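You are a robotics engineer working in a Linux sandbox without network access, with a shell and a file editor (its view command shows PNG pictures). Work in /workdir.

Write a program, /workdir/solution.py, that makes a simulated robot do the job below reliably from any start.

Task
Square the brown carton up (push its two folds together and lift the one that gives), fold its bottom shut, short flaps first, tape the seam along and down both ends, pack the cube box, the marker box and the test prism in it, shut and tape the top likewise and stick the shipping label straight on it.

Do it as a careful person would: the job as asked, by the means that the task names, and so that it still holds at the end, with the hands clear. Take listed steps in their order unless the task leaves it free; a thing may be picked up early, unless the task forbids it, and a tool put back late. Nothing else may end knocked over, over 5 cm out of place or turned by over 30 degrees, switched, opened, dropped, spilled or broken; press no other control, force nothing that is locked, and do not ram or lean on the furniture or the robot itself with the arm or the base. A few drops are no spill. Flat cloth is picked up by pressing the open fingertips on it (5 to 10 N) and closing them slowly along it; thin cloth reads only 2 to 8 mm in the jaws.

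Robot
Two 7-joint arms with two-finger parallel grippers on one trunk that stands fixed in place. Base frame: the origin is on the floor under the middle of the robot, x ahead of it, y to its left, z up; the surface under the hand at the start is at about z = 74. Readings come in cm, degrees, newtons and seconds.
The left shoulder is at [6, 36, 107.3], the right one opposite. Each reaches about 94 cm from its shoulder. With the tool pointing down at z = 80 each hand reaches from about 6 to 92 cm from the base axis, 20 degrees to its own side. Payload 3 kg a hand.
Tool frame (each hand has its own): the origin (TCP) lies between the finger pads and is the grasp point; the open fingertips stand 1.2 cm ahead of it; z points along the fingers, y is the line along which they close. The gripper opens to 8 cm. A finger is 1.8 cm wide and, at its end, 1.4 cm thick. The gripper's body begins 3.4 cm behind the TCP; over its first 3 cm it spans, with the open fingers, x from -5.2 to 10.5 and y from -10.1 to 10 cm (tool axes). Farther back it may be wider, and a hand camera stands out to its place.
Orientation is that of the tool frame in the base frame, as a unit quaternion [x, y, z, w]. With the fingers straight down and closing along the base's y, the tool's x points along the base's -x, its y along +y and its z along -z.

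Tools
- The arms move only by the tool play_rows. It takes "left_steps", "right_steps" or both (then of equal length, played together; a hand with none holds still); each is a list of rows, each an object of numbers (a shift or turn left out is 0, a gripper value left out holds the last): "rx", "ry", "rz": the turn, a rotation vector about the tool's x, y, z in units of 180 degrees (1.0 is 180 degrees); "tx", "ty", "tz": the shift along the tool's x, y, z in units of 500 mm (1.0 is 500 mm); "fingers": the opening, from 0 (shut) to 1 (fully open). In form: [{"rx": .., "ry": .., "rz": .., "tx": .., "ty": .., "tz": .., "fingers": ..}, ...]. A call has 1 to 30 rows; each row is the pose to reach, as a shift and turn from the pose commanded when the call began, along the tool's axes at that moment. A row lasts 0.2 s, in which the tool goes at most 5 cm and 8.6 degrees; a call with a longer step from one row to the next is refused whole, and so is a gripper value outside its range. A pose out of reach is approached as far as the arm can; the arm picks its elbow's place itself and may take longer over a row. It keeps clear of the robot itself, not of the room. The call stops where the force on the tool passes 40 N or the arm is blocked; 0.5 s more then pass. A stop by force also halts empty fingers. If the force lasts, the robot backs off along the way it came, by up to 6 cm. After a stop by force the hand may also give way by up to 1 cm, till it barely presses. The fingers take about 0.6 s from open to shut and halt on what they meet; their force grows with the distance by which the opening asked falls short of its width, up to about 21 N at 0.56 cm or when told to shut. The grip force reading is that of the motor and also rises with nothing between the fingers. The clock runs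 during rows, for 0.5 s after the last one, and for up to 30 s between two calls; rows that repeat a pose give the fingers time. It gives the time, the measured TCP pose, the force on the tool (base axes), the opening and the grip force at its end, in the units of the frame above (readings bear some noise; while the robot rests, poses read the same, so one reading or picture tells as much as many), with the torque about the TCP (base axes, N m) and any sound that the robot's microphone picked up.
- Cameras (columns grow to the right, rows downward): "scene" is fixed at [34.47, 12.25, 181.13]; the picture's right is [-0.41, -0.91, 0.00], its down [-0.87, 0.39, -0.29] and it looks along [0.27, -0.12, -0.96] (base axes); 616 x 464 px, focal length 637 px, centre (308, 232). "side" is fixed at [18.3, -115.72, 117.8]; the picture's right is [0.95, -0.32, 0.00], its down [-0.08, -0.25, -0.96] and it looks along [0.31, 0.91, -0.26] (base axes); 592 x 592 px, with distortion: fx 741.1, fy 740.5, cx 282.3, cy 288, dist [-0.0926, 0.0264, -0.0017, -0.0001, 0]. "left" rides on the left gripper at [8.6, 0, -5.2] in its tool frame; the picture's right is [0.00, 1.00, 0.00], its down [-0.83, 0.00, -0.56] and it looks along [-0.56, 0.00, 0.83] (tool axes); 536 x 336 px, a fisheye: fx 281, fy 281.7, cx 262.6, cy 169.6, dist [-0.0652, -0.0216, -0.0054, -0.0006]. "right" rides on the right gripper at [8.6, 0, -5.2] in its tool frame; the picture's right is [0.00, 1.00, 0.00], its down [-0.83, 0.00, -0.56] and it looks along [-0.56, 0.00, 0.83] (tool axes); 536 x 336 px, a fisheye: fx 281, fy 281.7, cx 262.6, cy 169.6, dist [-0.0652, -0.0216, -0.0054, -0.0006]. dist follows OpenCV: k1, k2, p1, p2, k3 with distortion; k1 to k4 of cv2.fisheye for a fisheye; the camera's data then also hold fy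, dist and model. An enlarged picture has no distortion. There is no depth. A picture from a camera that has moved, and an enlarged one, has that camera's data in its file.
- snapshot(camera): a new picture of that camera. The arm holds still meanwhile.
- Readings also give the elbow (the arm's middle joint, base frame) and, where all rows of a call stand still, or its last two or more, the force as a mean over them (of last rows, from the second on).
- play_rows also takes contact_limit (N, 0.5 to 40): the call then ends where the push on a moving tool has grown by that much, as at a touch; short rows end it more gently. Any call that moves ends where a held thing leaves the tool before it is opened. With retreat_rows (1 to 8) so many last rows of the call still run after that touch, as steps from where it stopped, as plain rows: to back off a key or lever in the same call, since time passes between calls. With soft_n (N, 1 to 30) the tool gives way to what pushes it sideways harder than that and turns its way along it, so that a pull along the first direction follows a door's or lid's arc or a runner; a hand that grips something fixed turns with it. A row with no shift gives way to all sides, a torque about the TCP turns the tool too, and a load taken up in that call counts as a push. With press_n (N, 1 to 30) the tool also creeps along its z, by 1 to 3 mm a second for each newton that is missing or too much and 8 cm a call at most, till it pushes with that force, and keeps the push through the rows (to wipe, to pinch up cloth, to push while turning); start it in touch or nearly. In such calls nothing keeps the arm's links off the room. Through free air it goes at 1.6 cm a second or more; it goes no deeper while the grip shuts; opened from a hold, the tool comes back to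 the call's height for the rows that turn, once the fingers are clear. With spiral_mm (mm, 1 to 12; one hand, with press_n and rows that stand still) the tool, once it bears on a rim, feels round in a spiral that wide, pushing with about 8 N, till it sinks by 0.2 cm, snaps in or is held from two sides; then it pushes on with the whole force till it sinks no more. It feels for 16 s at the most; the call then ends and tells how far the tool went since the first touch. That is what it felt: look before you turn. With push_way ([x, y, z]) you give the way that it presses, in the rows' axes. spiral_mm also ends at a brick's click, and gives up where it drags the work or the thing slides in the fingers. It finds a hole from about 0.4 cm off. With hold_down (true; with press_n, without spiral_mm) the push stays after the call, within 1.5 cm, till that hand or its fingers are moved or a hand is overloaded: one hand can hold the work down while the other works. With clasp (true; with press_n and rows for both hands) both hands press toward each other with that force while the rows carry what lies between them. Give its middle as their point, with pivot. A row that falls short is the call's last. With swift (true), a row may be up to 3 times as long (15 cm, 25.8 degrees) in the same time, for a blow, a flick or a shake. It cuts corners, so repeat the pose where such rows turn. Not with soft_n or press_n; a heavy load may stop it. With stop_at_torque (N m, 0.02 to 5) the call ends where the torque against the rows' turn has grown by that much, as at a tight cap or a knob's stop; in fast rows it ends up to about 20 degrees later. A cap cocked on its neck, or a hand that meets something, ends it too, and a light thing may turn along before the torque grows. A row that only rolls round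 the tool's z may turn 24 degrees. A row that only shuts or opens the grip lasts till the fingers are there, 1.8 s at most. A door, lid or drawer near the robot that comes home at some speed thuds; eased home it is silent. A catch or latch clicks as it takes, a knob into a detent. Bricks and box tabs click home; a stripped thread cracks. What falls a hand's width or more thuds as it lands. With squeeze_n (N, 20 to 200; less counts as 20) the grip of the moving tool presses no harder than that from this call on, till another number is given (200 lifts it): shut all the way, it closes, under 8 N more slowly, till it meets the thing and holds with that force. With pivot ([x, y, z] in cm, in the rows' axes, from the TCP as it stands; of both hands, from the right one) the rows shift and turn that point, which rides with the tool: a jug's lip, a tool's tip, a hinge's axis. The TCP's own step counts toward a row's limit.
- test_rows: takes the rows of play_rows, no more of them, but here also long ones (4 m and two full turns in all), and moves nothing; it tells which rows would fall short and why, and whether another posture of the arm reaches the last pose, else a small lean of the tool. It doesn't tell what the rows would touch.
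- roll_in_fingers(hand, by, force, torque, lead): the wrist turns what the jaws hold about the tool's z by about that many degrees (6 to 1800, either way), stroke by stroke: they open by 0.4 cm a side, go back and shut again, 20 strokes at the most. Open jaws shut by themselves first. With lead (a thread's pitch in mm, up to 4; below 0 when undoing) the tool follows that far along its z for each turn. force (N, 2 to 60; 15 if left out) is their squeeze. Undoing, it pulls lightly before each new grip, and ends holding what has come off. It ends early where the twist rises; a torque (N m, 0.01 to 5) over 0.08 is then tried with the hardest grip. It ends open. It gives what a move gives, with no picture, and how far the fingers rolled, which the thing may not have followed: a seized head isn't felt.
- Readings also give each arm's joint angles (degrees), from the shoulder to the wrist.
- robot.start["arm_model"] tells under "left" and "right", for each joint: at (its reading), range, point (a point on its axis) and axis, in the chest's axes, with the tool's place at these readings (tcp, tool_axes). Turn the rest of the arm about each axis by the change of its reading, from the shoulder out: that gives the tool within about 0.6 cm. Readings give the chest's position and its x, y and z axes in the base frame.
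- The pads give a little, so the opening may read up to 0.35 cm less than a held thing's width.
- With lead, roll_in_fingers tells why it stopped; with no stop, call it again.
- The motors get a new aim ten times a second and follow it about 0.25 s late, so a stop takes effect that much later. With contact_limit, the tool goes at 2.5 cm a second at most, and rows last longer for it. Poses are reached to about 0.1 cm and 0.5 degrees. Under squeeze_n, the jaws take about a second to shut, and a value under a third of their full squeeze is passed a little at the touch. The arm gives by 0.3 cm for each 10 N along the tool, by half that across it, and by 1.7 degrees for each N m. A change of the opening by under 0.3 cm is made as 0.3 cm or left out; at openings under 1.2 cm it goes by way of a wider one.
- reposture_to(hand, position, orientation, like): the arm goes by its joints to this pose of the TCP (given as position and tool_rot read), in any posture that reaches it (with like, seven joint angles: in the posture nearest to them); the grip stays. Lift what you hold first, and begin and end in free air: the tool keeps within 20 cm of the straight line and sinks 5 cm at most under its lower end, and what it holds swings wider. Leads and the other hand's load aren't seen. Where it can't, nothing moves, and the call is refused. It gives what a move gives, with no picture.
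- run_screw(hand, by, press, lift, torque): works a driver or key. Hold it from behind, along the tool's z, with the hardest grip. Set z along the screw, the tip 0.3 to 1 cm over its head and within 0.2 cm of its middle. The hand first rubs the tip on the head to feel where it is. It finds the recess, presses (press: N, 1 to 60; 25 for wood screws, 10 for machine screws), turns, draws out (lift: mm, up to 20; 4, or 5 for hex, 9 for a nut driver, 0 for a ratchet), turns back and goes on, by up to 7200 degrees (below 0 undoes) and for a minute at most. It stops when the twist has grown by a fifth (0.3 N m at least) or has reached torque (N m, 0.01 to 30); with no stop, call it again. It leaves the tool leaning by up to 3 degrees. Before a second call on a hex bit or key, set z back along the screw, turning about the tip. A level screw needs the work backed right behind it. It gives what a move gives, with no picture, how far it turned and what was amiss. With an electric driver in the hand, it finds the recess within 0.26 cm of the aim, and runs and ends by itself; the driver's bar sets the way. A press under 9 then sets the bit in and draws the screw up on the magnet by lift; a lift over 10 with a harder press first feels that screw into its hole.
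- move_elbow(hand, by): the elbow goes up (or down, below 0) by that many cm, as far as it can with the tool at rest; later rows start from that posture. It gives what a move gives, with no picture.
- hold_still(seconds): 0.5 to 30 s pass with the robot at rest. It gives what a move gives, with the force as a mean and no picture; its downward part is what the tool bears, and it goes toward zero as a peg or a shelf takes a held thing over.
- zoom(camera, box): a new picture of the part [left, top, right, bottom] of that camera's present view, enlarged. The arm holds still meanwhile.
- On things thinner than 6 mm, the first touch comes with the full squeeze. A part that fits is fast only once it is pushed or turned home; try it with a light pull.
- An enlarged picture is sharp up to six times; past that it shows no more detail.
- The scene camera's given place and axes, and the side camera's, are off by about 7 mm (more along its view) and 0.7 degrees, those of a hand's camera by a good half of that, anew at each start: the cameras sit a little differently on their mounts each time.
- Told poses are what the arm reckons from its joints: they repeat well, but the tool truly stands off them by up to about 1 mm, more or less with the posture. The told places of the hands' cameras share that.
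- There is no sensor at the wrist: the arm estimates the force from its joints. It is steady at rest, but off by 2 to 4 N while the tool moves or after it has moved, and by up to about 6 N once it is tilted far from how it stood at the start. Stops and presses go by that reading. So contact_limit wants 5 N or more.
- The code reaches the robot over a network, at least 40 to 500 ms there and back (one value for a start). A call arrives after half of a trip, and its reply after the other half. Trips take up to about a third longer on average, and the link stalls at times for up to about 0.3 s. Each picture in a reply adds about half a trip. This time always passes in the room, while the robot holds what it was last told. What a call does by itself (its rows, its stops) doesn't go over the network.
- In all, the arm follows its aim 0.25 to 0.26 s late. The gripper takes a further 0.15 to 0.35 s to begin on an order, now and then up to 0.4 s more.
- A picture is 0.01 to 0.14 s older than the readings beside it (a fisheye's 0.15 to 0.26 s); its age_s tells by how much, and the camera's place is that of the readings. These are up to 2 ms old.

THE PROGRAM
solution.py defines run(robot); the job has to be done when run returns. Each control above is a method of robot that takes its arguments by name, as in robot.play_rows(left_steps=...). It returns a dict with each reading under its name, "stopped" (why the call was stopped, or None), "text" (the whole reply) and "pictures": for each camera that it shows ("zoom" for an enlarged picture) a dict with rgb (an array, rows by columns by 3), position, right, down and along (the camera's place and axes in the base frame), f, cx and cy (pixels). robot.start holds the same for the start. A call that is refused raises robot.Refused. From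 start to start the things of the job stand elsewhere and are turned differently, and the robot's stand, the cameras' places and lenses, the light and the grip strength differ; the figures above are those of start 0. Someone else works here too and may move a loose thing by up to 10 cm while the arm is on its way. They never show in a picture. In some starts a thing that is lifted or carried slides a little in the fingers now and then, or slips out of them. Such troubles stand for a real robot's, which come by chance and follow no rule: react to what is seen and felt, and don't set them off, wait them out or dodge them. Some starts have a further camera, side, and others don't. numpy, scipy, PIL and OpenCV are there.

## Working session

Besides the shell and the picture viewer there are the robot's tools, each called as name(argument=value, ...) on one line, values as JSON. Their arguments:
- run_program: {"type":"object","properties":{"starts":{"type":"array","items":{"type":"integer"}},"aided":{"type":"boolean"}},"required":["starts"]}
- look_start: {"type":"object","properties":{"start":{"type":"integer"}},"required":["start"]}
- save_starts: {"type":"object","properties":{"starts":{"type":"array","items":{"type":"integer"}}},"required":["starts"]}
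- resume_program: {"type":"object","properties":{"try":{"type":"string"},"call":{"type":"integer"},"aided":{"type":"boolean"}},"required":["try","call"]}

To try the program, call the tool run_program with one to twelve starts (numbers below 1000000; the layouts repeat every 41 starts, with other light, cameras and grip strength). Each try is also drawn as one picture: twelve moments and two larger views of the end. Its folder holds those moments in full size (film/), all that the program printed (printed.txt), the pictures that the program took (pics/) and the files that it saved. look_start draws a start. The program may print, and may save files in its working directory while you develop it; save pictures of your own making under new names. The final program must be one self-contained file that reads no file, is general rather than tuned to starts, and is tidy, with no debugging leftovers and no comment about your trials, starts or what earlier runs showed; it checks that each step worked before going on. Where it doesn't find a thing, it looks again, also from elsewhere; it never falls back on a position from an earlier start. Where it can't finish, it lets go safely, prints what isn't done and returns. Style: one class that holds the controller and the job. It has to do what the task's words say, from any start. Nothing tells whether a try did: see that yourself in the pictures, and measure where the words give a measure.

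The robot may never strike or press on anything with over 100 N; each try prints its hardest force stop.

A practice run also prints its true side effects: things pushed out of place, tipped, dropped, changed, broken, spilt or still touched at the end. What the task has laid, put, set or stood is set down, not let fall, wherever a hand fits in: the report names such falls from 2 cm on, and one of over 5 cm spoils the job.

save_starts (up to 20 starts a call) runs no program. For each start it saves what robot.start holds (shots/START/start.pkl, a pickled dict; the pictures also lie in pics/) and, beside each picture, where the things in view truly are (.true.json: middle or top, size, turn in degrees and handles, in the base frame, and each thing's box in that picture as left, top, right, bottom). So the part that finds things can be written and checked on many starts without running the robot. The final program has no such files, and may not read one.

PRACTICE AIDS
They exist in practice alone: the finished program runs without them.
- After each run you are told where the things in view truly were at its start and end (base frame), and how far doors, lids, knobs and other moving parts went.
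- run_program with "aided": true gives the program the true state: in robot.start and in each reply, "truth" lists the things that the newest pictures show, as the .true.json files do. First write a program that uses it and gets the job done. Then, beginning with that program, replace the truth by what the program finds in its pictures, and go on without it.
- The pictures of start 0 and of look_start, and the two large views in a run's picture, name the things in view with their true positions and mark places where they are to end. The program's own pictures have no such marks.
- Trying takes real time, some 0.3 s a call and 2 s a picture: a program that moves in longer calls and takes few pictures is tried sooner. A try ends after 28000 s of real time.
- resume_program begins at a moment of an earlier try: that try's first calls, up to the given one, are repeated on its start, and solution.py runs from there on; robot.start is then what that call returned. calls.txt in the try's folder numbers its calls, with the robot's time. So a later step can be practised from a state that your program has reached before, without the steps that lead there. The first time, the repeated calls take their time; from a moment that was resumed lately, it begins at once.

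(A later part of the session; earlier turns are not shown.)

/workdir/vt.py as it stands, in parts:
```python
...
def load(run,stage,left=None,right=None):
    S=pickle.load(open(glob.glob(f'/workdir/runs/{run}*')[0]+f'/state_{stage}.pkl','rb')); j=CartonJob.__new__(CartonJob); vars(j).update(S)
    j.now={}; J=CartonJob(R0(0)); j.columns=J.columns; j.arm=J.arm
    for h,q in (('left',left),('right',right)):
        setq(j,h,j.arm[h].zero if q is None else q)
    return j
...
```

```bash
cd /workdir; cat src/e_square.py
```

```text
    # ------------------------------------------------------------ making room

    def footprint_gap(self, spot, low, high, boxes):
        """Least gap between a rectangle about a place on the table and the boxes."""
        grid = np.stack(np.meshgrid(np.linspace(low[0], high[0], 14), np.linspace(low[1], high[1], 10), [1.0]), -1)
        points = spot.at + grid.reshape(-1, 3) @ spot.axes.T
        return min(distance_to(points, box).min() for box in boxes)

    def choose_stations(self):
        """Where the carton is folded, taped and packed, and where it lies to be stood up: in easy reach, clear of all else."""
        boxes = self.boxes("carton")

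        def working_cost(spot):
            crowd = 2.5 - self.footprint_gap(spot, (-11.5, -13.5), (11.5, 13.5), boxes)
            home = 3 - self.footprint_gap(spot, (-11.5, -8.5), (11.5, 8.5), gun_boxes(self.gun_home))
            behind = 23 - (self.leaflet.at - spot.at) @ self.leaflet.u if self.leaflet else 0
            return (max(crowd, 0) ** 2 + max(home, 0) ** 2 + max(behind, 0) ** 2 / 4
                    + (spot.at[0] - 54) ** 2 / 40 + (spot.at[1] + 10) ** 2 / 60)

        def lying_cost(spot):
            crowd = 19.5 - min(distance_to(spot + Z, box) for box in boxes)
            return max(crowd, 0) ** 2 + (spot[0] - 56) ** 2 / 40 + (spot[1] + 15) ** 2 / 60

        rows = self.near_edge + np.arange(12.5, 34, 1.5)
        self.station = min((place(x, y, -50) for x in rows[2:] for y in range(-22, -5, 2)), key=working_cost)
        x, y, _ = min((vec(x, y, TABLE) for x in rows for y in range(-28, -9, 2)), key=lying_cost)
        self.lying_place = place(x, y, np.interp(x, (48, 66), (-5, -30)))

    def squaring_cost(self, flat, boxes):
        """How much the things about it are in the way of squaring the carton up at that place."""
        hands = [self.backstop(flat, 3), shifted(self.backstop(flat, 25), -1.5 * flat.u),
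                 shifted(self.cradle(flat, 2), 2.7 * flat.u), self.cradle(flat, 25)]
        wall = flat.at + np.array([(-11.5 - h, v, h) for h in (3, 7.5) for v in np.linspace(-13, 13, 9)]) @ flat.axes.T
        gaps = (hand_gap(hands, boxes) - 1.2, self.footprint_gap(flat, (-11, -13.2), (27, 13.2), boxes) - 0.5,
                min(distance_to(wall, box).min() for box in boxes) - 1)
        overhang = self.near_edge - 3 - min((flat.at + flat.axes @ (u, -13, 0))[0] for u in (-11, 27))
        return sum(min(gap, 0) ** 2 for gap in gaps) + max(overhang, 0) ** 2 / 10 + max(abs(flat.yaw + 82) - 24, 0) / 5

    def best_flat_place(self, boxes):
        """The place for the flat carton that costs least, with the way to it, and that cost."""
        now = self.carton
        middle = now.at + 8 * now.u

        def between(goal, share):
            yaw = now.yaw + (goal.yaw - now.yaw) * share
            return place(*(middle + (goal.at + 8 * goal.u - middle) * share - 8 * turn(Z, yaw)[:, 0])[:2], yaw)

        def cost(goal):
            return (self.squaring_cost(goal, boxes) + 0.15 + np.linalg.norm(goal.at + 8 * goal.u - middle) / 60
                    + abs(goal.yaw - now.yaw) / 200)

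        goals = [place(x, y, yaw) for x in self.near_edge + np.arange(12, 32, 3) for y in range(-22, 1, 3) for yaw in range(-100, -55, 10)]
        ranked = sorted(((cost(goal), i) for i, goal in enumerate(goals)))[:25]
        options = [(self.squaring_cost(now, boxes), [])]
        for value, i in ranked:
            way = [between(goals[i], share) for share in np.linspace(0, 1, 7)[1:]]
            swept = min(self.footprint_gap(spot, (-11, -13.2), (27, 13.2), boxes) for spot in way)
            options.append((value + max(-swept, 0) ** 2, way))
        return min(options, key=lambda option: option[0])

    def make_room(self):
        """Slide the tape gun aside, and the flat carton to a free place if the work needs that."""
        self.gun_home = self.gun
        self.slide_gun(place(np.clip(self.gun.at[0], self.near_edge + 8, 62), self.right_end + 9, 0))
        self.choose_stations()
        self.look_at_lying(2)
        for _ in range(3):
            way = self.best_flat_place(self.boxes("carton"))[1]
            if not way:
                return
            self.attempt(self.drag_flat, way)
            self.look_at_lying(2)
            if self.squaring_cost(self.carton, self.boxes("carton")) < 0.8:
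                return

    def drag_flat(self, way):
        """Press both hands on the flat carton and take it along the way."""
        def hands(flat, height, cameras):
            return {hand: (flat.at + flat.u * along + Z * (height + TIP), frame(-Z, x=flat.axes @ camera), 4)
                    for hand, along, camera in zip(HANDS, (-5, 21), cameras)}

        def paths(cameras):
            steps = [hands(self.carton, 12, cameras), *(hands(flat, 0.3, cameras) for flat in [self.carton, *way])]
            return {hand: [step[hand] for step in steps] for hand in HANDS}

        styles = sorted([(-Y, -Y), (-X, -Y), (-Y, X), (-X, X)],
                        key=lambda cameras: -min(1.0, hand_gap(sum(paths(cameras).values(), []), self.boxes("carton"))))
        cameras = styles[0]
        self.prepare(paths(cameras))
        self.move(**{hand: [pose] for hand, pose in hands(self.carton, 2, cameras).items()})
        self.move(step=0.5, **{hand: path[1:2] for hand, path in paths(cameras).items()})
        self.move(step=1.2, swing=4, **{hand: path[2:] for hand, path in paths(cameras).items()})
        self.withdraw(left=10 * Z, right=10 * Z)
        self.note_carton(way[-1], lying_shape(2))

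    # ------------------------------------------------------------ squaring up

    @staticmethod
    def backstop(flat, lean):
        """The left fingertips on the table against the fold that stays down."""
        axes = frame(leaning(-flat.u, lean), x=-flat.u)
        return flat.at - flat.u * LENGTH / 2 + Z * (0.25 + 1.8 * sin(lean)) + axes @ (0.9, 0, -TIP), axes, 5

    @staticmethod
    def cradle(flat, opening):
        """The outer right finger at the fold that lifts; from half way up, the inner one bears on the top wall."""
        axes = frame(leaning(flat.u, np.interp(opening, (45, 75), (22, 6.2))), y=-flat.u)
        push = np.interp(opening, (14, 45, 80, 95), (1.5, 0.15, 0.15, 0))
        press = np.interp(opening, (62, 78, 86, 105), (0, 0.6, 0.6, 0.15))
        tip = flat.at + flat.u * (LENGTH / 2 + WIDTH * cos(opening) - push) + Z * (0.1 + WIDTH * sin(opening) - press)
        return tip + axes @ (0, 2, -TIP), axes, 4

    def square_up(self):
        """Open the carton, and take it past square for long enough that it stays square."""
        for _ in range(5):
            if self.carton.opening > 84:
                return
            self.attempt(self.open_walls)
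            self.note_carton(self.carton, lying_shape(90) + lying_shape(60))
            self.look_at_lying(88, 55, 20)
        if self.carton.opening < 78:
            raise RuntimeError("the carton does not stay square")

    def open_walls(self):
        flat = self.carton
        start = 2 if flat.opening < 5 else flat.opening
        first = np.linspace(start, 88, 28)
        beside = shifted(self.cradle(flat, start), flat.u * np.interp(start, (14, 45), (2.7, 1.4)) + Z * 0.6 * (start > 62))
        right = [shifted(beside, 12 * Z), shifted(beside, 2 * Z), beside] + [self.cradle(flat, a) for a in (start, *first)]
        past = [self.cradle(flat, a) for a in np.linspace(88, 133, 16)]
        stop = [shifted(self.backstop(flat, np.interp(a, (14, 50), (3, 25))), -flat.u * np.interp(a, (78, 88), (0, 0.5)))
                for a in (start, *first)]
        outside = shifted(stop[0], -0.6 * flat.u)
        left = [shifted(outside, 12 * Z - 3 * flat.u), shifted(outside, 2 * Z - 0.5 * flat.u), outside] + stop
        away = [shifted(stop[-1], Z - flat.u), shifted(stop[-1], 5 * Z - 3 * flat.u),
                (stop[-1][0] + 22 * Z - 13 * flat.u, self.backstop(flat, 10)[1])]
        self.prepare({"left": left + away, "right": right + right[-1:] * 3 + past})
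        self.move(left=left[:2], right=right[:2])
        self.move(step=0.6, left=left[2:3], right=right[2:3])
        self.move(step=0.4, left=left[3:4], right=right[3:4])
        self.move(step=1, left=left[4:], right=right[4:])
        self.move(step=2, left=away)
        self.move(step=1, right=past)
        self.wait(30)
        self.move(step=1, right=[shifted(self.cradle(flat, a), Z * np.interp(a, (92, 110), (0.55, 0))) for a in np.linspace(133, 88, 14)])
        self.withdraw(right=7 * Z + flat.u)

    # ------------------------------------------------------------ moving the carton between both hands

    @staticmethod
    def clasp_paths(start, goal, roll, tilts):
        """Both hands' poses to take the carton to the goal between the pads of their outer fingers.

        They press the end walls under the upper edge; to roll the carton toward its y, at the corner toward its -y.
        """
        middle = np.vstack(start.shape[::3]).mean(0)
        hull = np.vstack(start.shape) - middle
        top = np.vstack(start.shape[::3])[:, 2].max() - middle[2]
        lean, spot = (24, vec(0, 1.4 - WIDTH / 2, top - 1.5)) if roll else (17, vec(0, 0, top - 1.6))
        paths = {}
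        for hand, out, tilt, camera in zip(HANDS, (-X, X), tilts, (1, -1)):
            tool = turn(X, tilt) @ frame(leaning(out, lean), x=camera * Y)
            pad = tool @ (0, 4 * np.sign(tool[:, 1] @ out), TIP)

            def pose(share, lift, off):
                axes = turn(Z, start.yaw + wrap(goal.yaw - start.yaw) * share) @ turn(X, -roll * share)
                at = (start.at + start.axes @ middle) * (1 - share) ** 2 + goal.at * share * (2 - share)
                at[2] = TABLE - (hull @ axes.T)[:, 2].min() + lift
                return at + axes @ (spot + out * (LENGTH / 2 + CARD + off) - pad), axes @ tool, 8

            paths[hand] = [shifted(pose(0, 0, 2), 7 * Z), pose(0, 0, 1.5), pose(0, 0, 0.7), pose(0, 0, -SQUEEZE), pose(0, 1, -SQUEEZE),
                           *(pose(share, 1, -SQUEEZE) for share in np.linspace(0, 1, 13)[1:]),
                           pose(1, 0, -SQUEEZE), pose(1, 0, 1.2), shifted(pose(1, 0, 2), 7 * Z)]
        return paths

    def clasp(self, goals, shape_then, roll, tilts):
        """Take the carton to whichever of the goals suits the arms best."""
        start = self.carton
        choices = [(goal, self.clasp_paths(start, goal, roll, pair)) for goal in goals for pair in tilts]
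        goal, paths = choices[self.prepare(*(paths for _, paths in choices))]

        def part(first, last):
            return {hand: path[first:last] for hand, path in paths.items()}

        self.move(step=2, **part(0, 3))
        before = self.force("left") - self.force("right")
        self.move(step=0.3, rest=3, **part(3, 4))
        if (self.force("left") - self.force("right") - before) @ start.u > -6:
            raise Stopped("the hands did not meet the carton")
        self.move(step=1.2, swing=4, **part(4, -3))
        self.move(step=0.3, **part(-3, -2))
        self.move(step=0.6, rest=0, **part(-2, -1))
        self.note_carton(place(*goal.at[:2], goal.yaw), shape_then)
        self.move(step=2.5, rest=0, **part(-1, None))

    def standing_paths(self, far):
        """Ways for a hand that pinches the upper flap at the end toward -y to stand the carton on its other end."""
        lying, goal, half = self.carton, self.station, WIDTH / 2 + CARD
        middle = lying.at + Z * half + lying.u * WIDTH / 2 * cos(lying.opening)
        pinch = vec(WIDTH / 2 * cos(lying.opening), -11.3, half - CARD / 2)
        hull = cuboid((-11.4, -WALL / 2 - FLAP, -half), (11.4, hinge_height(far) - WALL / 2, half))

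        def path(dip, camera):
            def pose(share, lift):
                axes = turn(Z, lying.yaw + wrap(goal.yaw - lying.yaw) * share ** 2) @ turn(X, -90 * min(1, share * 1.2))
                at = middle + (goal.at - middle) * share ** 2
                at[2] = TABLE - (hull @ axes.T)[:, 2].min() + lift
                return at + axes @ pinch, axes @ turn(X, -dip * max(0, 1 - share * 3)) @ frame(Y, x=camera)

            grasp = pose(0, 0)
            before = shifted(grasp, -5 * grasp[1][:, 2])
            return [shifted(before, 4 * Z), before, grasp,
                    *(pose(share, 1.5 * min(1, share * 4)) for share in np.linspace(0, 1, 13)[1:]), pose(1, 0)]

        return [{"right": path(dip, camera)} for dip in (10, 22) for camera in (-X, X)]

    def pinch_and_stand(self, far):
        choices = self.standing_paths(far)
        poses = choices[self.prepare(*choices)]["right"]
        self.move(step=2, right=[(*pose, 4.5) for pose in poses[:3]])
        self.grip(right=0)
        if self.opening("right") > 0.05:
            self.move(step=1.5, swing=4, right=poses[3:-1])
            self.move(step=0.4, right=poses[-1:])
            self.note_carton(self.station, upright_shape(90, far, OPEN))
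        self.grip(right=3)
        self.withdraw(right=-7 * self.aim["right"][1][:, 2])

    def stand_up(self, far):
        """Stand the lying carton at the station, on its end toward +y, whose flaps are as given."""
        for _ in range(5):
            if min(self.plan(**paths)[0] for paths in self.standing_paths(far)) > 5 and abs(self.carton.yaw - self.lying_place.yaw) > 8:
                self.attempt(self.clasp, [self.lying_place], self.carton.shape, 0, ((0, 0), (0, 25), (-20, 25)))
            else:
                self.attempt(self.pinch_and_stand, far)
                if self.seen(self.look_at_upright, far, OPEN):
                    self.lower = far
                    return
            self.look_at_lying(90, far=far)
        raise RuntimeError("the carton could not be stood up")

    def turn_over(self):
        """Lay the carton on its side, taped end away from the right hand, and stand it on that end."""
        for _ in range(3):
            x, y, _ = self.station.at
            goals = [place(min(x, max(58, self.near_edge + 13)), min(y, -14), yaw) for yaw in (-35, -50, -68)]
            self.attempt(self.clasp, goals, lying_shape(90, SHUT), 90, ((25, 78),))
            if self.seen(self.look_at_lying, 90, far=SHUT):
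                return self.stand_up(SHUT)
            self.look_at_upright(OPEN, SHUT)
        raise RuntimeError("the carton could not be turned over")
```

```bash
cd /workdir; cat src/f_fold.py src/g_tape.py src/y_run.py; cat mk; cat aid.py; cat ex0.py; cat vt.py
```

```text
    # ------------------------------------------------------------ folding flaps

    def hinge(self):
        """The middle between the folds of the upper long flaps."""
        return self.carton.at + Z * hinge_height(self.lower)

    def splay(self):
        """Bend both long flaps outward, so that the hands can get at the short ones and into the carton."""
        carton, hinge = self.carton, self.hinge()

        def path(side):
            axes = frame(-Z, x=side)

            def pose(angle, reach=6.5, inset=0.0):
                return hinge + side * (WIDTH / 2 + reach * sin(angle) - inset) + Z * reach * cos(angle) - axes @ (0.9, 0, TIP), axes, 0

            return [shifted(pose(0, inset=0.7), 7 * Z), pose(0, inset=0.7), *(pose(a) for a in np.linspace(0, 90, 13)),
                    *(pose(a, 6.5 + (90 - a) / 25) for a in np.linspace(80, 20, 6)), shifted(pose(20), 8 * Z)]

        left, right = path(carton.v), path(-carton.v)
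        self.prepare({"left": left, "right": right})
        self.move(step=1.5, left=left[:2], right=right[:2])
        self.move(step=1, left=left[2:15], right=right[2:15])
        self.move(step=1.5, left=left[15:], right=right[15:])
        self.note_carton(carton, upright_shape(90, self.lower, (-50, 0, -50, 0)))
        self.look_at_upright(self.lower, (-47, 0, -47, 0))

    def fold_short_flap(self, end, upright=True):
        """Take the flap at that end (1 or -1) down by its edge; then pinch it toward its wall, so that it stays level."""
        carton = self.carton
        inward, axes = -end * carton.u, frame(-Z, x=-carton.v)
        hinge = self.hinge() - CARD * Z - inward * LENGTH / 2 + carton.v * 2

        def pose(angle, reach, offset, opening=0.0, press=0.15):
            way, face = inward * sin(angle) + Z * cos(angle), Z * sin(angle) - inward * cos(angle)
            return hinge + way * reach + face * CARD + inward * (offset - opening / 2) + Z * (TIP - press), axes, opening

        def by_edge(angle):
            if angle > 90:
                return pose(angle, SHORT_FLAP - 2, 1.4)
            return pose(angle, SHORT_FLAP, -0.6, press=np.interp(angle, (25, 60), (0.35, 0.15)))

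        def by_face(angle):
            if angle < 90:
                return pose(angle, 5.8, -1.4, 6.5)
            return pose(angle, 4.4, 0, np.interp(angle, (132, 150), (6.5, 2.8)))

        above = [shifted(by_edge(0), 7 * Z), shifted(by_edge(0), 1.5 * Z)]
        first = [by_edge(a) for a in (*range(0, 121, 6), *range(110, 50, -10))] + [shifted(by_edge(60), 1.5 * Z)]
        second = [by_face(a) for a in (*range(50, 131, 5), *range(132, 151, 3))]
        back = second[::-2] + [shifted(second[0], 10 * Z)]
        if upright:
            self.prepare({"right": above + first + second + back})
            self.move(step=2, right=above)
            self.move(step=0.4, right=first[:1])
            self.move(step=0.9, right=first[1:] + [(*first[-1][:2], 6.5)])
        else:
            self.prepare({"right": back[::-1] + back})
        self.move(step=0.9, right=second)
        self.wait(8)
        self.move(step=1.5, right=back)

    def fold_short_flaps(self):
        self.fold_short_flap(1)
        self.look_at_upright(self.lower, (-45, 88, -45, 0))
        self.fold_short_flap(-1)
        self.look_at_upright(self.lower, (-45, 88, -45, 88))

    def fold_long_flaps(self):
        """Sweep both long flaps in at once, each hand at a flap's edge."""
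        carton, hinge = self.carton, self.hinge()

        def path(side, most, splayed):
            def pose(angle, off=0.0):
                axes = frame(leaning(side, np.interp(angle, (5, 45), (0, most))), x=side)
                way, face = Z * cos(angle) - side * sin(angle), side * cos(angle) + Z * sin(angle)
                root = hinge + side * (WIDTH / 2 + off) + face * CARD - way * np.interp(angle, (-47, -20), (0, 0.15))
                if angle <= 0:
                    return root + way * FLAP - Z * 1.5 - axes @ (-0.9, 0, TIP), axes, 0
                return root + way * 6.5 - axes @ (-0.9, 0, TIP), axes, 0

            angles = np.linspace(splayed, 0, 10).tolist() + list(range(5, 76, 5))
            return [shifted(pose(splayed, 1.5), 8 * Z), pose(splayed, 1.5), *map(pose, angles),
                    *map(pose, (60, 45, 30)), shifted(pose(30), 8 * Z + 5 * side)]

        choices = [{"left": path(carton.v, left, carton.flaps[2]), "right": path(-carton.v, right, carton.flaps[0])}
                   for left, right in ((15, 45), (30, 35))]
        paths = choices[self.prepare(*choices)]
        self.move(step=2, **{hand: path[:2] for hand, path in paths.items()})
        self.move(step=1, **{hand: path[2:-4] for hand, path in paths.items()})
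        self.wait(10)
        self.move(step=1.5, **{hand: path[-4:] for hand, path in paths.items()})
        self.look_at_upright(self.lower, (42, 88, 42, 88))

    # ------------------------------------------------------------ the tape gun

    @staticmethod
    def at_gun(gun):
        """The tool's pose when it holds the gun that lies at that place."""
        return gun.at + GUN_LEVEL * Z + gun.axes @ GUN_GRIP[0], gun.axes @ GUN_GRIP[1]

    def look_at_gun(self):
        """Find the lying gun from above it."""
        above = self.at_gun(self.gun)
        self.prepare({"right": [shifted(above, 22 * Z), shifted(above, 10 * Z), above]})
        self.wait(0.5)
        gun = self.find_gun([self.picture("right")]) or self.find_gun(self.lookout_views(self.gun.at))
        if gun is None:
            raise RuntimeError("the tape gun is not to be seen")
        self.note_gun(gun)
        return gun

    def grasp_gun(self, then):
        """Take the lying gun by its handle, in a posture from which the poses that `then` gives can be followed."""
        for _ in range(3):
            gun = self.look_at_gun()
            grasp = self.at_gun(gun)
            self.prepare({"right": [shifted(grasp, 12 * Z), grasp, *then(gun)]})
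            if not self.try_move(step=2, right=[(*shifted(grasp, 12 * Z), 5.5), (*grasp, 5.5)]):
                self.grip(right=0)
                if abs(self.opening("right") - 2.15) < 0.4:
                    return gun
            self.grip(right=5.5)
            self.withdraw(right=10 * Z)
        raise RuntimeError("the tape gun could not be taken")

    def slide_gun(self, goal):
        self.grasp_gun(lambda _: [self.at_gun(goal)])
        self.move(step=2, swing=4, right=[self.at_gun(goal)])
        self.grip(right=5.5)
        self.withdraw(right=12 * Z)
        self.note_gun(goal)


    def raising(self, gun):
        """The tool's poses that stand the lying gun on its nose, which stays on the table and bears it meanwhile."""
        nose = vec(ROLLER[0] + 1.1, ROLLER[1], -GUN_LEVEL)
        start, end = gun.at + gun.axes @ (*nose[:2], 0), vec(gun.at[0] + 8, self.right_end + 12, TABLE)
        poses = []
        for share in np.linspace(0, 1, 13)[1:]:
            axes = turn(Z, gun.yaw + (self.station.yaw - 90 - gun.yaw) * share) @ turn(Y, 90 * share)
            at = start + (end - start) * share + Z * (0.1 + 3 * max(0, share - 0.6))
            poses.append((at + axes @ (self.gun_grip[0] - nose), axes @ self.gun_grip[1]))
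        return poses

    def roller_at(self, along, height, tilt):
        """The tool's pose with the roller that far along the seam and over the top; tilt leans the handle forward."""
        way = -self.carton.u
        x, y = -Z * cos(tilt) - way * sin(tilt), Z * sin(tilt) - way * cos(tilt)
        axes = np.column_stack([x, y, np.cross(x, y)])
        roller = self.hinge() + way * along + Z * (CARD + height)
        return roller + axes @ (self.gun_grip[0] - ROLLER), axes @ self.gun_grip[1]

    def straddle(self, along, height, opening):
        """The left fingertips over both long flaps, that far along the seam."""
        way = -self.carton.u
        return self.hinge() + way * along + Z * (CARD + height + TIP), frame(leaning(way, 5), x=way), opening

    def taping_parts(self, sink=0.0):
        """The moves of a pass of tape, by name; `sink` is how much lower than reckoned the roller meets the top."""
        r = ROLLER_RADIUS
        wall = LENGTH / 2 + CARD + r

        def gun(*points):
            return {"right": [self.roller_at(along, height - sink, tilt) for along, height, tilt in points]}

        def hold(*points):
            return {"left": [self.straddle(*point) for point in points]}

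        def aside(height, out):
            u, v = self.carton.u, self.carton.v
            axes = turn(v, -45) @ frame(leaning(v, 36), x=v)
            corner = axes @ (0.9, 1.4 * np.sign(-axes[2, 1]), TIP)
            return self.hinge() - 8 * u + v * (7 + out) + Z * (CARD + height) - corner, axes, 0

        return {
            "above": {**hold((9.3, 10, 7.5)), **gun((-wall - 5, 6, 0))},
            "close": hold((9.3, 5, 7.5), (9.3, 2, 7.5), (9.3, 0.3, 5)),
            "hold": hold((9.3, -0.8, 5)),
            "lower": gun((-wall - 3, -3, -30), (-wall - 1.2, -5.8, -47)),
            "first end": gun((-wall + 0.7, -5.8, -47), (-wall + 0.7, -0.5, -47), (-wall + 0.7, r + 0.6, -47)),
            "over": gun((-wall + 1, r + 0.7, -3), (-10.6, r + 0.7, -3)),
            "touch": gun((-10.6, r - 1.2, -3)),
            "first half": gun((-10.6, r - 0.35, -3), (0.5, r - 0.35, -3)),
            "change": {"left": [self.straddle(10.5, 3, 5), shifted(self.straddle(15, 5, 0), 10 * self.carton.v), aside(4, 4), aside(1, 0)]},
            "steady": {"left": [aside(-0.75, 0)]},
            "second half": gun((10.8, r - 0.35, -3)),
            "round": gun((11, r + 0.3, 0), (wall, r + 0.3, 25), (wall + 0.5, r - 0.3, 65), (wall + 0.4, -0.8, 65)),
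            "second end": gun((wall - 0.7, -1, 65), (wall - 0.7, -7.5, 65)),
            "cut": gun((wall - 0.7, -7.5, 38), (wall + 3, -7.5, 38)),
            "leave": {"left": [aside(4, 3), aside(12, 6)], **gun((wall + 4, -3, 35), (wall + 4, 6, 15))},
        }
    # ------------------------------------------------------------ the job

    def steps(self):
        return [("survey", self.survey), ("room", self.make_room), ("square", self.square_up), ("stand", lambda: self.stand_up(OPEN)),
                ("splay", self.splay), ("short", self.fold_short_flaps), ("long", self.fold_long_flaps),
                ("gun", self.take_gun), ("tape", self.tape)]

    def run(self):
        for name, step in self.steps():
            step()


def run(robot):
    CartonJob(robot).run()
#!/usr/bin/env python
"""./mk [first=STAGE] [last=STAGE] [from=RUNDIR:STAGE] [quiet] [final] [extra.py]"""
import sys,glob,base64,pickle,types
o=dict(a.split('=') if '=' in a else (a,1) for a in sys.argv[1:])
src=''.join(open(f).read() for f in sorted(glob.glob('/workdir/src/*.py')))
if 'final' not in o:
    st=None
    if 'from' in o:
        d,s=o['from'].split(':'); d=glob.glob(f'/workdir/runs/{d}*')[0]; S=pickle.load(open(f'{d}/state_{s}.pkl','rb'))
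        for c in S['camera'].values(): c.rgb=c.rgb*0
        import zlib
        st=base64.b64encode(zlib.compress(pickle.dumps(S))).decode(); print('resume',d.split('/')[-1],'call',S['ncall'])
    src+=open('/workdir/aid.py').read().replace('base64.b64decode(STATE)','__import__("zlib").decompress(base64.b64decode(STATE))')
    src+=f'\nFIRST,LAST,STATE,LOUD,LOUDPLAN={o.get("first")!r},{o.get("last")!r},{st!r},{"quiet" not in o},{"plans" in o}\n'
    for k in o:
        if k.endswith('.py'): src+=open('/workdir/'+k).read()
compile(src,'solution.py','exec'); open('/workdir/solution.py','w').write(src)


# ================================================================ development wrapper
import pickle, base64, traceback, time as _time
np.set_printoptions(precision=1, suppress=True, linewidth=200)


class Aid(CartonJob):
    def setup(self):
        self.T, self.ncall, self.saved, self.stage = {}, getattr(self, "ncall", 0), [], ""

    def call(self, control, **a):
        r = CartonJob.call(self, control, **a)
        self.ncall += 1
        for t in r.get("truth") or []:
            self.T[t["name"].replace("brown carton ", "")] = dict(t, n=self.ncall)
        skip = ("stops so far", "stopped in", "time", "left_", "right_", "chest", "left joints", "right joints")
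        extra = [l for l in r["text"].split("\n") if not l.startswith(skip)]
        if control in ("play_rows", "reposture_to", "hold_still"):
            line = "%d %s t%.0f " % (self.ncall, control[:4], r["time"]) + " ".join(
                "%s%s F%s g%.2f q%s" % (h[0], self.pose(h)[0], self.force(h), self.opening(h), self.joints(h).round().astype(int)) for h in HANDS)
            LOG.write(line + (" !%s %s" % (r["stopped"], extra) if r["stopped"] or extra else "") + "\n"); LOG.flush()
            if r["stopped"] or [e for e in extra if "heard" not in e]:
                self.say("! %d %s %s" % (self.ncall, r["stopped"], " ".join(extra)[:160]))
        return r

    def say(self, text, loud=True):
        LOG.write("## " + text + "\n"); LOG.flush()
        if loud: print(text)

    def develop(self, hand, picture):
        view = CartonJob.develop(self, hand, picture)
        self.saved.append((self.ncall, self.stage, hand, picture, {k: v for k, v in self.now.items() if k not in ("pictures", "truth")},
                           {k: t for k, t in self.T.items() if t["n"] == self.ncall}))
        return view

    def plan(self, keep=(), **paths):
        cost, traces = CartonJob.plan(self, keep, **paths)
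        self.say("plan %s %.1f %s" % (list(paths), cost, [t[0].round().astype(int) for t in traces.values()]), cost > 12 and LOUDPLAN)
        return cost, traces

    def true_carton(self):
        T = {k: t for k, t in self.T.items() if t["n"] > self.ncall - 3}
        o = ""
        if "brown carton" in T: t = T["brown carton"]; o += "C%s y%.0f t%d " % (t["centre"], t["yaw"], t["tilt"])
        if "inside" in T: o += "I%s " % T["inside"]["top"]
        o += "w%s " % [T[k + " wall"]["now"] for k in ("left", "right") if k + " wall" in T][:1]
        for e in ("bottom", "top"):
            o += e[0] + ",".join("%.0f" % T[k]["now"] if k in T else "-" for k in (s + " " + e + " flap" for s in ("front", "right", "back", "left"))) + " "
        return o

    def look_at_carton(self, *a, **k):
        try:
            c = CartonJob.look_at_carton(self, *a, **k)
        except RuntimeError:
            self.say("LOST " + self.true_carton()); raise
        self.say("saw %s y%.1f o%.1f f%s s%.2f | %s" % (c.at[:2], c.yaw, c.opening, c.flaps.round(), c.score, self.true_carton()), LOUD)
        return c

    def survey(self):
        CartonJob.survey(self)
        o = "tab %.0f %.0f %.0f leaf %s cam %s %s" % (self.near_edge, self.left_end, self.right_end, self.leaflet and self.leaflet.at[:2],
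                                                      self.camera["left"].error, self.camera["right"].error)
        for f, n, dy, per in [(self.carton, "brown carton", 0, 360), (self.gun, "red tape gun", 0, 360), (self.label, "shipping label", -90, 360)] + [
                (self.items.get(n), n, 90 * (n == "test prism"), 180) for n in ITEMS]:
            t = self.T.get(n)
            o += " %s:" % n[-6:] + ("NONE" if f is None else "-" if t is None else "%s%.0f" % (
                f.at[:2] - np.ravel(t.get("handles", t["centre"]))[:2], wrap(f.yaw - t["yaw"] - dy, per)))
        self.say(o, LOUD)

    def state(self):
        return {k: v for k, v in vars(self).items() if k not in ("robot", "now", "saved", "T")}

    def run(self):
        steps = self.steps(); names = [n for n, _ in steps]
        try:
            for name, step in steps[names.index(FIRST) if FIRST else 0:names.index(LAST) + 1 if LAST else None]:
                self.stage = name; t0 = _time.process_time()
                step()
                pickle.dump(self.state(), open("state_%s.pkl" % name, "wb"))
                self.say("== %s call %d t %.0f cpu %.0f" % (name, self.ncall, self.now["time"], _time.process_time() - t0), LOUD)
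        except Exception as e:
            self.say("FAILED in %s call %d: %s" % (self.stage, self.ncall, traceback.format_exc()[-420:] if not isinstance(e, RuntimeError) else e))
            LOG.write(traceback.format_exc()); LOG.flush()
            pickle.dump(self.state(), open("state_failed.pkl", "wb"))
        pickle.dump(self.saved, open("views.pkl", "wb"))


def run(robot):
    global LOG
    LOG = open("log.txt", "w")
    if STATE:
        job = Aid.__new__(Aid); vars(job).update(pickle.loads(base64.b64decode(STATE))); job.robot, job.now = robot, robot.start
    else:
        job = Aid(robot)
    job.setup()
    job.run()

_run0 = Aid.run
def _run(self):
    self.columns = [block(arm.point[0] - 15 * Z, np.eye(3), (16, 16, 44)) for arm in self.arm.values()] + [block((-20, 0, 107), np.eye(3), (12, 12, 200))]
    for arm in self.arm.values():
        k = 33 - len(arm.link)
        arm.link, arm.ball, arm.radius = (np.concatenate([a] + [a[-1:]] * k) for a in (arm.link, arm.ball, arm.radius))
    if FIRST in ("stand", "square"): self.choose_stations()
    _run0(self)
Aid.run = _run
"""offline harness for survey pictures"""
import pickle,glob,time,numpy as np,cv2
from mont import mont
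np.set_printoptions(precision=2,suppress=True,linewidth=170)
src=''.join(open(f).read() for f in sorted(glob.glob('/workdir/src/*.py')))
exec(compile(src,'job','exec'),globals())
class R0:
    def __init__(s,n): s.start=pickle.load(open(f'/workdir/shots/{n%41 if n%41<40 else 0}/start.pkl','rb'))
def survey(n):
    d=pickle.load(open(f'/workdir/runs/038_start{n}/survey.pkl','rb')); j=CartonJob(R0(n)); V=[]
    for h,p,T,r in d: j.now=r; V.append(j.develop(h,p))
    return j,V,d[-1][2]
def show(view,solids=None,mask=None):
    im=view.rgb[:,:,::-1].copy(); im[view.hidden>.5]//=2
    if mask is not None: cv2.drawContours(im,cv2.findContours(np.uint8(mask),cv2.RETR_LIST,cv2.CHAIN_APPROX_NONE)[0],-1,(255,0,255),1)
    if solids is not None:
        for p in outline(view,solids)[1]: cv2.circle(im,np.int32(p+.5).tolist(),0,(0,255,0),-1)
    return im
def load(run,stage,left=None,right=None):
    S=pickle.load(open(glob.glob(f'/workdir/runs/{run}*')[0]+f'/state_{stage}.pkl','rb')); j=CartonJob.__new__(CartonJob); vars(j).update(S)
    j.now={}; J=CartonJob(R0(0)); j.columns=J.columns; j.arm=J.arm
    for h,q in (('left',left),('right',right)):
        setq(j,h,j.arm[h].zero if q is None else q)
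    return j
def setq(j,h,q):
    q=np.array(q,float); p,R=tool_pose(j.arm[h],q); j.now[h+'_joint angles']=q; j.now[h+'_position']=p; j.now[h+'_tool_rot']=Rotation.from_matrix(R).as_quat(); j.now[h+'_grip_width']=4; j.aim[h]=(p,R)
```

```bash
cd /workdir; ls old; cat /tmp/p.py
```

```text
e1.py
e10.py
e11.py
e12.py
e13.py
e14.py
e15.py
e16.py
e17.py
e18.py
e19.py
e2.py
e20.py
e21.py
e22.py
e23.py
e3.py
e4.py
e5.py
e6.py
e7.py
e8.py
e9.py
g3.py
kin.py
ks2.py
ks3.py
t1.py
import sys; sys.path.insert(0,'/workdir')
import vt
from vt import *
j=load('044_start0','short',[34,-31,-2,139,3,64,-26],[16,-44,-12,147,-2,71,-51])
j.things={}
j.gun_grip=GUN_GRIP
nose = vec(ROLLER[0] + 1.1, ROLLER[1], -GUN_LEVEL)
def raising(gun,end,total,py):
    start=gun.at + gun.axes @ (*nose[:2], 0); poses=[]
    for share in np.linspace(0, 1, 17)[1:]:
        pitch=share**py if py>0 else min(1,share*1.6)
        axes = turn(Z, gun.yaw + (total - gun.yaw) * share) @ turn(Y, 90 * pitch)
        at = start + (vec(*end,74) - start) * share + Z * (0.1 + 3 * max(0, pitch - 0.6))
        poses.append((at + axes @ (j.gun_grip[0] - nose), axes @ j.gun_grip[1]))
    return poses
gyaw=float(sys.argv[1])
for gx,sx in ((40,52),(50,54),(60,63)):
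    j.lower=OPEN; j.note_carton(place(sx,-10,-72),upright_shape(90,OPEN,SHUT))
    T=sum((q.get('right',[]) for q in j.taping_parts().values()),[])
    c,t=j.plan(right=T); print('tape',round(c),t['right'][0].round(),t['right'][-1].round())
    gun=place(gx,-64,gyaw); g=j.at_gun(gun)
    for total in (-162,198):
        for py in (-1,1,2):
            o=f'  g{gx} tot {total} py {py}: '
            for end in ((gx+5,-62),(gx+18,-62),(gx+12,-45)):
                P=[shifted(g,12*Z),g]+raising(gun,end,total,py); P+=[shifted(P[-1],18*Z)]
                c,t=j.plan(right=P); c2,t2=j.plan(right=P+T); o+='%4.0f/%-4.0f'%(min(c,999),min(c2,999))+str(t['right'][-1].round().astype(int))
            print(o,flush=True)
```

```bash
cd /workdir; cat old/e20.py | head -80; python - <<'E'
import pickle
s=pickle.load(open('/workdir/shots/0/start.pkl','rb'))
print(s['arm_model']['left']['range'], s['arm_model']['right']['range'])
E
cat gn.py; cat ex1.py; cat slow.py
```

```text
def run(robot):
    b=Bot(robot); b.sidepic=b.snap('side'); c=A([53.3,-5.05]); top=92.55; xe=64.7; xn=41.95; r=1.3
    def at(x,z,psi): return gun([x,c[1],z],psi)
    b.go(right=at(53.5,top+r-.35,3),step=.5,hold=2); gst(b,'s')
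    p,R=b.pose('left'); b.go(left=(p+Z*3,R),step=.5,hold=2); b.snap('side'); b.angles('left up'); gst(b,58)
    H=A([c[0]+2,c[1],92.2]); w=pusher(H,Y,8,90,2.3,40,0)
    b.go(left=(p+A([-3,14,8]),R,0))
    Q=rank('left',[(w[0]+A([0,8,8]),w[1]),w],show=1,other=A(b.r['right_joint angles'])); goq(b,'left',Q[0])
    b.go(left=[(w[0]+Z,w[1]),(w[0]-Z*.45,w[1])],step=1.5,hold=3); b.st('B')
    b.go(right=at(xn+.8,top+r-.35,5),step=.6,hold=2); b.snap('side'); gst(b,'near edge'); b.angles(); b.q()
    b.go(right=[at(xn,top+r,5),at(xn-r-.2,top+r,30),at(xn-r-.2,top,60)],step=1,turn=4,hold=2); b.snap('side'); gst(b,'round'); b.q()
    b.go(right=at(xn-r+.3,top-.6,60),step=.3,hold=2); b.snap('side'); gst(b,'press')
    b.go(right=at(xn-r+.3,top-5.5,60),step=.5,hold=2); b.snap('side'); gst(b,'down'); b.q(); b.angles(); side_zoom(b,[xn,c[1],top-2],45)
[[-164.0, 164.0], [-99.0, 99.0], [-164.0, 164.0], [6.0, 174.0], [-164.0, 164.0], [-33.0, 179.0], [-209.0, 119.0]] [[-164.0, 164.0], [-99.0, 99.0], [-164.0, 164.0], [6.0, 174.0], [-164.0, 164.0], [-33.0, 179.0], [-209.0, 119.0]]
ROLLER=A([23.4,-3.45,0]); GRIP=A([5.0,0,0.3]); GT=frame(-Z,x=-X)
def gun(roller,psi,t=-X):
    gx=-Z*cd(psi)-t*sd(psi); gy=-t*cd(psi)+Z*sd(psi); G=np.column_stack([gx,gy,np.cross(gx,gy)])
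    return A(roller)+G@(GRIP-ROLLER),G@GT
def gst(b,tag):
    g=b.T.get('red tape gun',{}); p,R=b.pose('right'); G=R@GT.T
    hd=G.T@(A(g['handles'][0])-p)+GRIP; ce=G.T@(A(g['centre'])-p)+GRIP
    print(f'[{b.n}]',tag,'roller',p+G@(ROLLER-GRIP),'F',b.force('right'),'M',b.r['right_torque'],'hd',hd,'ce',ce,'L',b.force('left'))
def side_zoom(b,P,half=60):
    u=project(b.sidepic,P)[0]; return b.zoom('side',[u[0]-half,u[1]-half,u[0]+half,u[1]+half])
def raise_gun(p,G,nose,n=12):
    """poses that turn the lying gun upright while its nose stays on the table"""
    N=A([24.5,-3.6,-2.9]); n0=p+G@(N-GRIP); y0=np.degrees(np.arctan2(G[1,0],G[0,0])); out=[]
    for f in np.linspace(0,1,n+1)[1:]:
        Gf=rot(Z,y0+(-90-y0)*min(1,f*1.3))@rot(Y,90*f); c=n0+(A([*nose,74])-n0)*f; c[2]=74.1+3*max(0,f-.6)
        out.append((c+Gf@(GRIP-N),Gf@GT))
    return out

_long = Aid.fold_long_flaps
def _ex(self):
    _long(self)
    pickle.dump(self.state(), open("state_long0.pkl", "wb")); self.say("long0 %d" % self.ncall)
    self.prepare({"right": [(vec(62, -20, 112), frame(leaning(X, 45), x=X))]})
    self.call("snapshot", camera="right")
Aid.fold_long_flaps = _ex

def _slow(self, step=3.5, swing=7.5, rest=2, options=None, **paths):
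    count = max(len(p) for p in paths.values())
    if count < SLOWMIN or self.stage not in SLOWSTAGES: return CartonJob.try_move(self, step, swing, rest, options, **paths)
    for i in range(0, count, SLOWN):
        t = CartonJob.try_move(self, step, swing, 2, options, **{h: (p + [p[-1]] * count)[i:min(i + SLOWN, count)] for h, p in paths.items()})
        for cam in SLOWCAMS:
            try: self.call("snapshot", camera=cam)
            except Exception: pass
        self.say("%d " % i + " ".join("%s%s F%s g%.2f" % (h[0], self.pose(h)[0], self.force(h), self.opening(h)) for h in paths) + " " + self.true_carton())
        if t: return t
Aid.try_move = _slow
SLOWMIN, SLOWN, SLOWCAMS, SLOWSTAGES = 8, 3, ("side", "scene"), (FIRST,)
```

```bash
cd /workdir; python - <<'E'
import json,glob
for n in (0,):
    for f in glob.glob(f'/workdir/shots/{n}/pics/*scene*.true.json'):
        d=json.load(open(f))
        print(json.dumps(d)[:6000])
E
ls runs | tail -20; ls runs/045_start0
```

```text
{"time_s": 0.0, "things": [{"name": "brown carton", "centre": [59.2, -11.2, 74.2], "size": [22.0, 10.1, 0.4], "yaw": -86.0, "tilt": 0, "foot_top_z": [74.0, 74.3], "box": [307, 235, 417, 287]}, {"name": "cube box", "centre": [45.8, 42.3, 75.5], "size": [8.2, 5.4, 3.0], "yaw": -3.0, "tilt": 0, "foot_top_z": [74.0, 77.0], "box": [119, 404, 135, 460]}, {"name": "brown carton inside", "top": [54.8, -11.6, 82.3], "size": [20.8, 14.8], "yaw": -86.0}, {"name": "marker box", "centre": [51.3, 20.2, 75.7], "size": [9.0, 4.6, 3.4], "yaw": 110.0, "tilt": 0, "foot_top_z": [74.0, 77.4], "box": [195, 316, 256, 376]}, {"name": "test prism", "centre": [58.3, 35.9, 75.8], "size": [4.2, 10.0, 3.6], "yaw": 150.0, "tilt": 0, "foot_top_z": [74.0, 77.6], "box": [120, 332, 155, 361]}, {"name": "shipping label",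 "centre": [71.8, 23.9, 81.5], "size": [7.6, 11.4, 0.0], "yaw": -61.0, "tilt": 0, "foot_top_z": [81.4, 81.6], "box": [113, 197, 196, 274]}, {"name": "brown carton left bottom flap", "centre": [50.3, -8.9, 74.8], "handles": [[47.3, -11.7, 74.9]], "moves": "turns", "axis": [0.08, -1.0, 0.03], "pivot": [54.3, -8.6, 74.8], "now": 0.0, "shut_open": [90.0, 0.0], "box": [337, 241, 439, 325]}, {"name": "brown carton front bottom flap", "centre": [50.1, -11.9, 74.2], "handles": [[46.6, -8.6, 74.2]], "moves": "turns", "axis": [-0.08, 1.0, 0.0], "pivot": [54.2, -11.6, 74.2], "now": 0.0, "shut_open": [90.0, 0.0], "box": [338, 243, 469, 327]}, {"name": "brown carton left wall", "centre": [59.0, -8.2, 74.8], "moves": "turns", "axis": [-1.0, -0.08, 0.0], "pivot": [59.6, -16.2, 74.9], "now": 2.0, "shut_open": [90.0, 0.0], "box": [309, 197, 416, 284]}, {"name": "brown carton back bottom flap", "centre": [51.3, -27.9, 75.1], "handles": [[48.4, -31.7, 75.1]], "moves": "turns", "axis": [0.08, -1.0, 0.0], "pivot": [55.4, -27.6, 75.1], "now": 0.0, "shut_open": [90.0, 0.0], "box": [419, 221, 481, 282]}, {"name": "brown carton back wall", "centre": [60.4, -27.2, 75.1], "moves": "turns", "axis": [-1.0, -0.08, 0.0], "pivot": [61.3, -38.1, 74.9], "now": 178.0, "shut_open": [90.0, 0.0], "box": [397, 180, 477, 243]}, {"name": "brown carton right bottom flap", "centre": [51.9, -30.8, 74.5], "handles": [[48.5, -28.5, 74.4]], "moves": "turns", "axis": [-0.08, 1.0, -0.03], "pivot": [56.0, -30.5, 74.5], "now": -0.0, "shut_open": [90.0, 0.0]}, {"name": "brown carton right wall", "centre": [60.7, -30.2, 74.5], "moves": "turns", "axis": [-1.0, -0.08, 0.0], "pivot": [60.1, -22.2, 74.3], "now": 2.0, "shut_open": [90.0, 0.0]}, {"name": "brown carton left top flap", "centre": [67.7, -7.6, 74.8], "handles": [[70.9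, -7.3, 74.8]], "moves": "turns", "axis": [-0.08, 1.0, -0.03], "pivot": [63.7, -7.9, 74.8], "now": 0.0, "shut_open": [90.0, 0.0], "box": [289, 159, 387, 237]}, {"name": "brown carton front top flap", "centre": [68.3, -10.5, 74.2], "handles": [[71.5, -10.3, 74.2]], "moves": "turns", "axis": [0.08, -1.0, 0.0], "pivot": [64.3, -10.8, 74.2], "now": 0.0, "shut_open": [90.0, 0.0], "box": [288, 157, 385, 234]}, {"name": "brown carton back top flap", "centre": [69.5, -26.5, 75.1], "handles": [[72.8, -26.2, 75.1]], "moves": "turns", "axis": [-0.08, 1.0, 0.0], "pivot": [65.5, -26.8, 75.1], "now": 0.0, "shut_open": [90.0, 0.0], "box": [366, 116, 445, 185]}]}
038_start11
038_start23
038_start26
038_start30
038_start34
038_start39
038_start7
039_start0
039_start1
039_start34
039_start7
040_start34
041_start0
041_start1
041_start34
041_start7
042_start0
043_start0
044_start0
045_start0
calls.txt
film
film.png
log.txt
pics
printed.txt
solution.py
state_long.pkl
state_long0.pkl
state_short.pkl
views.pkl
```

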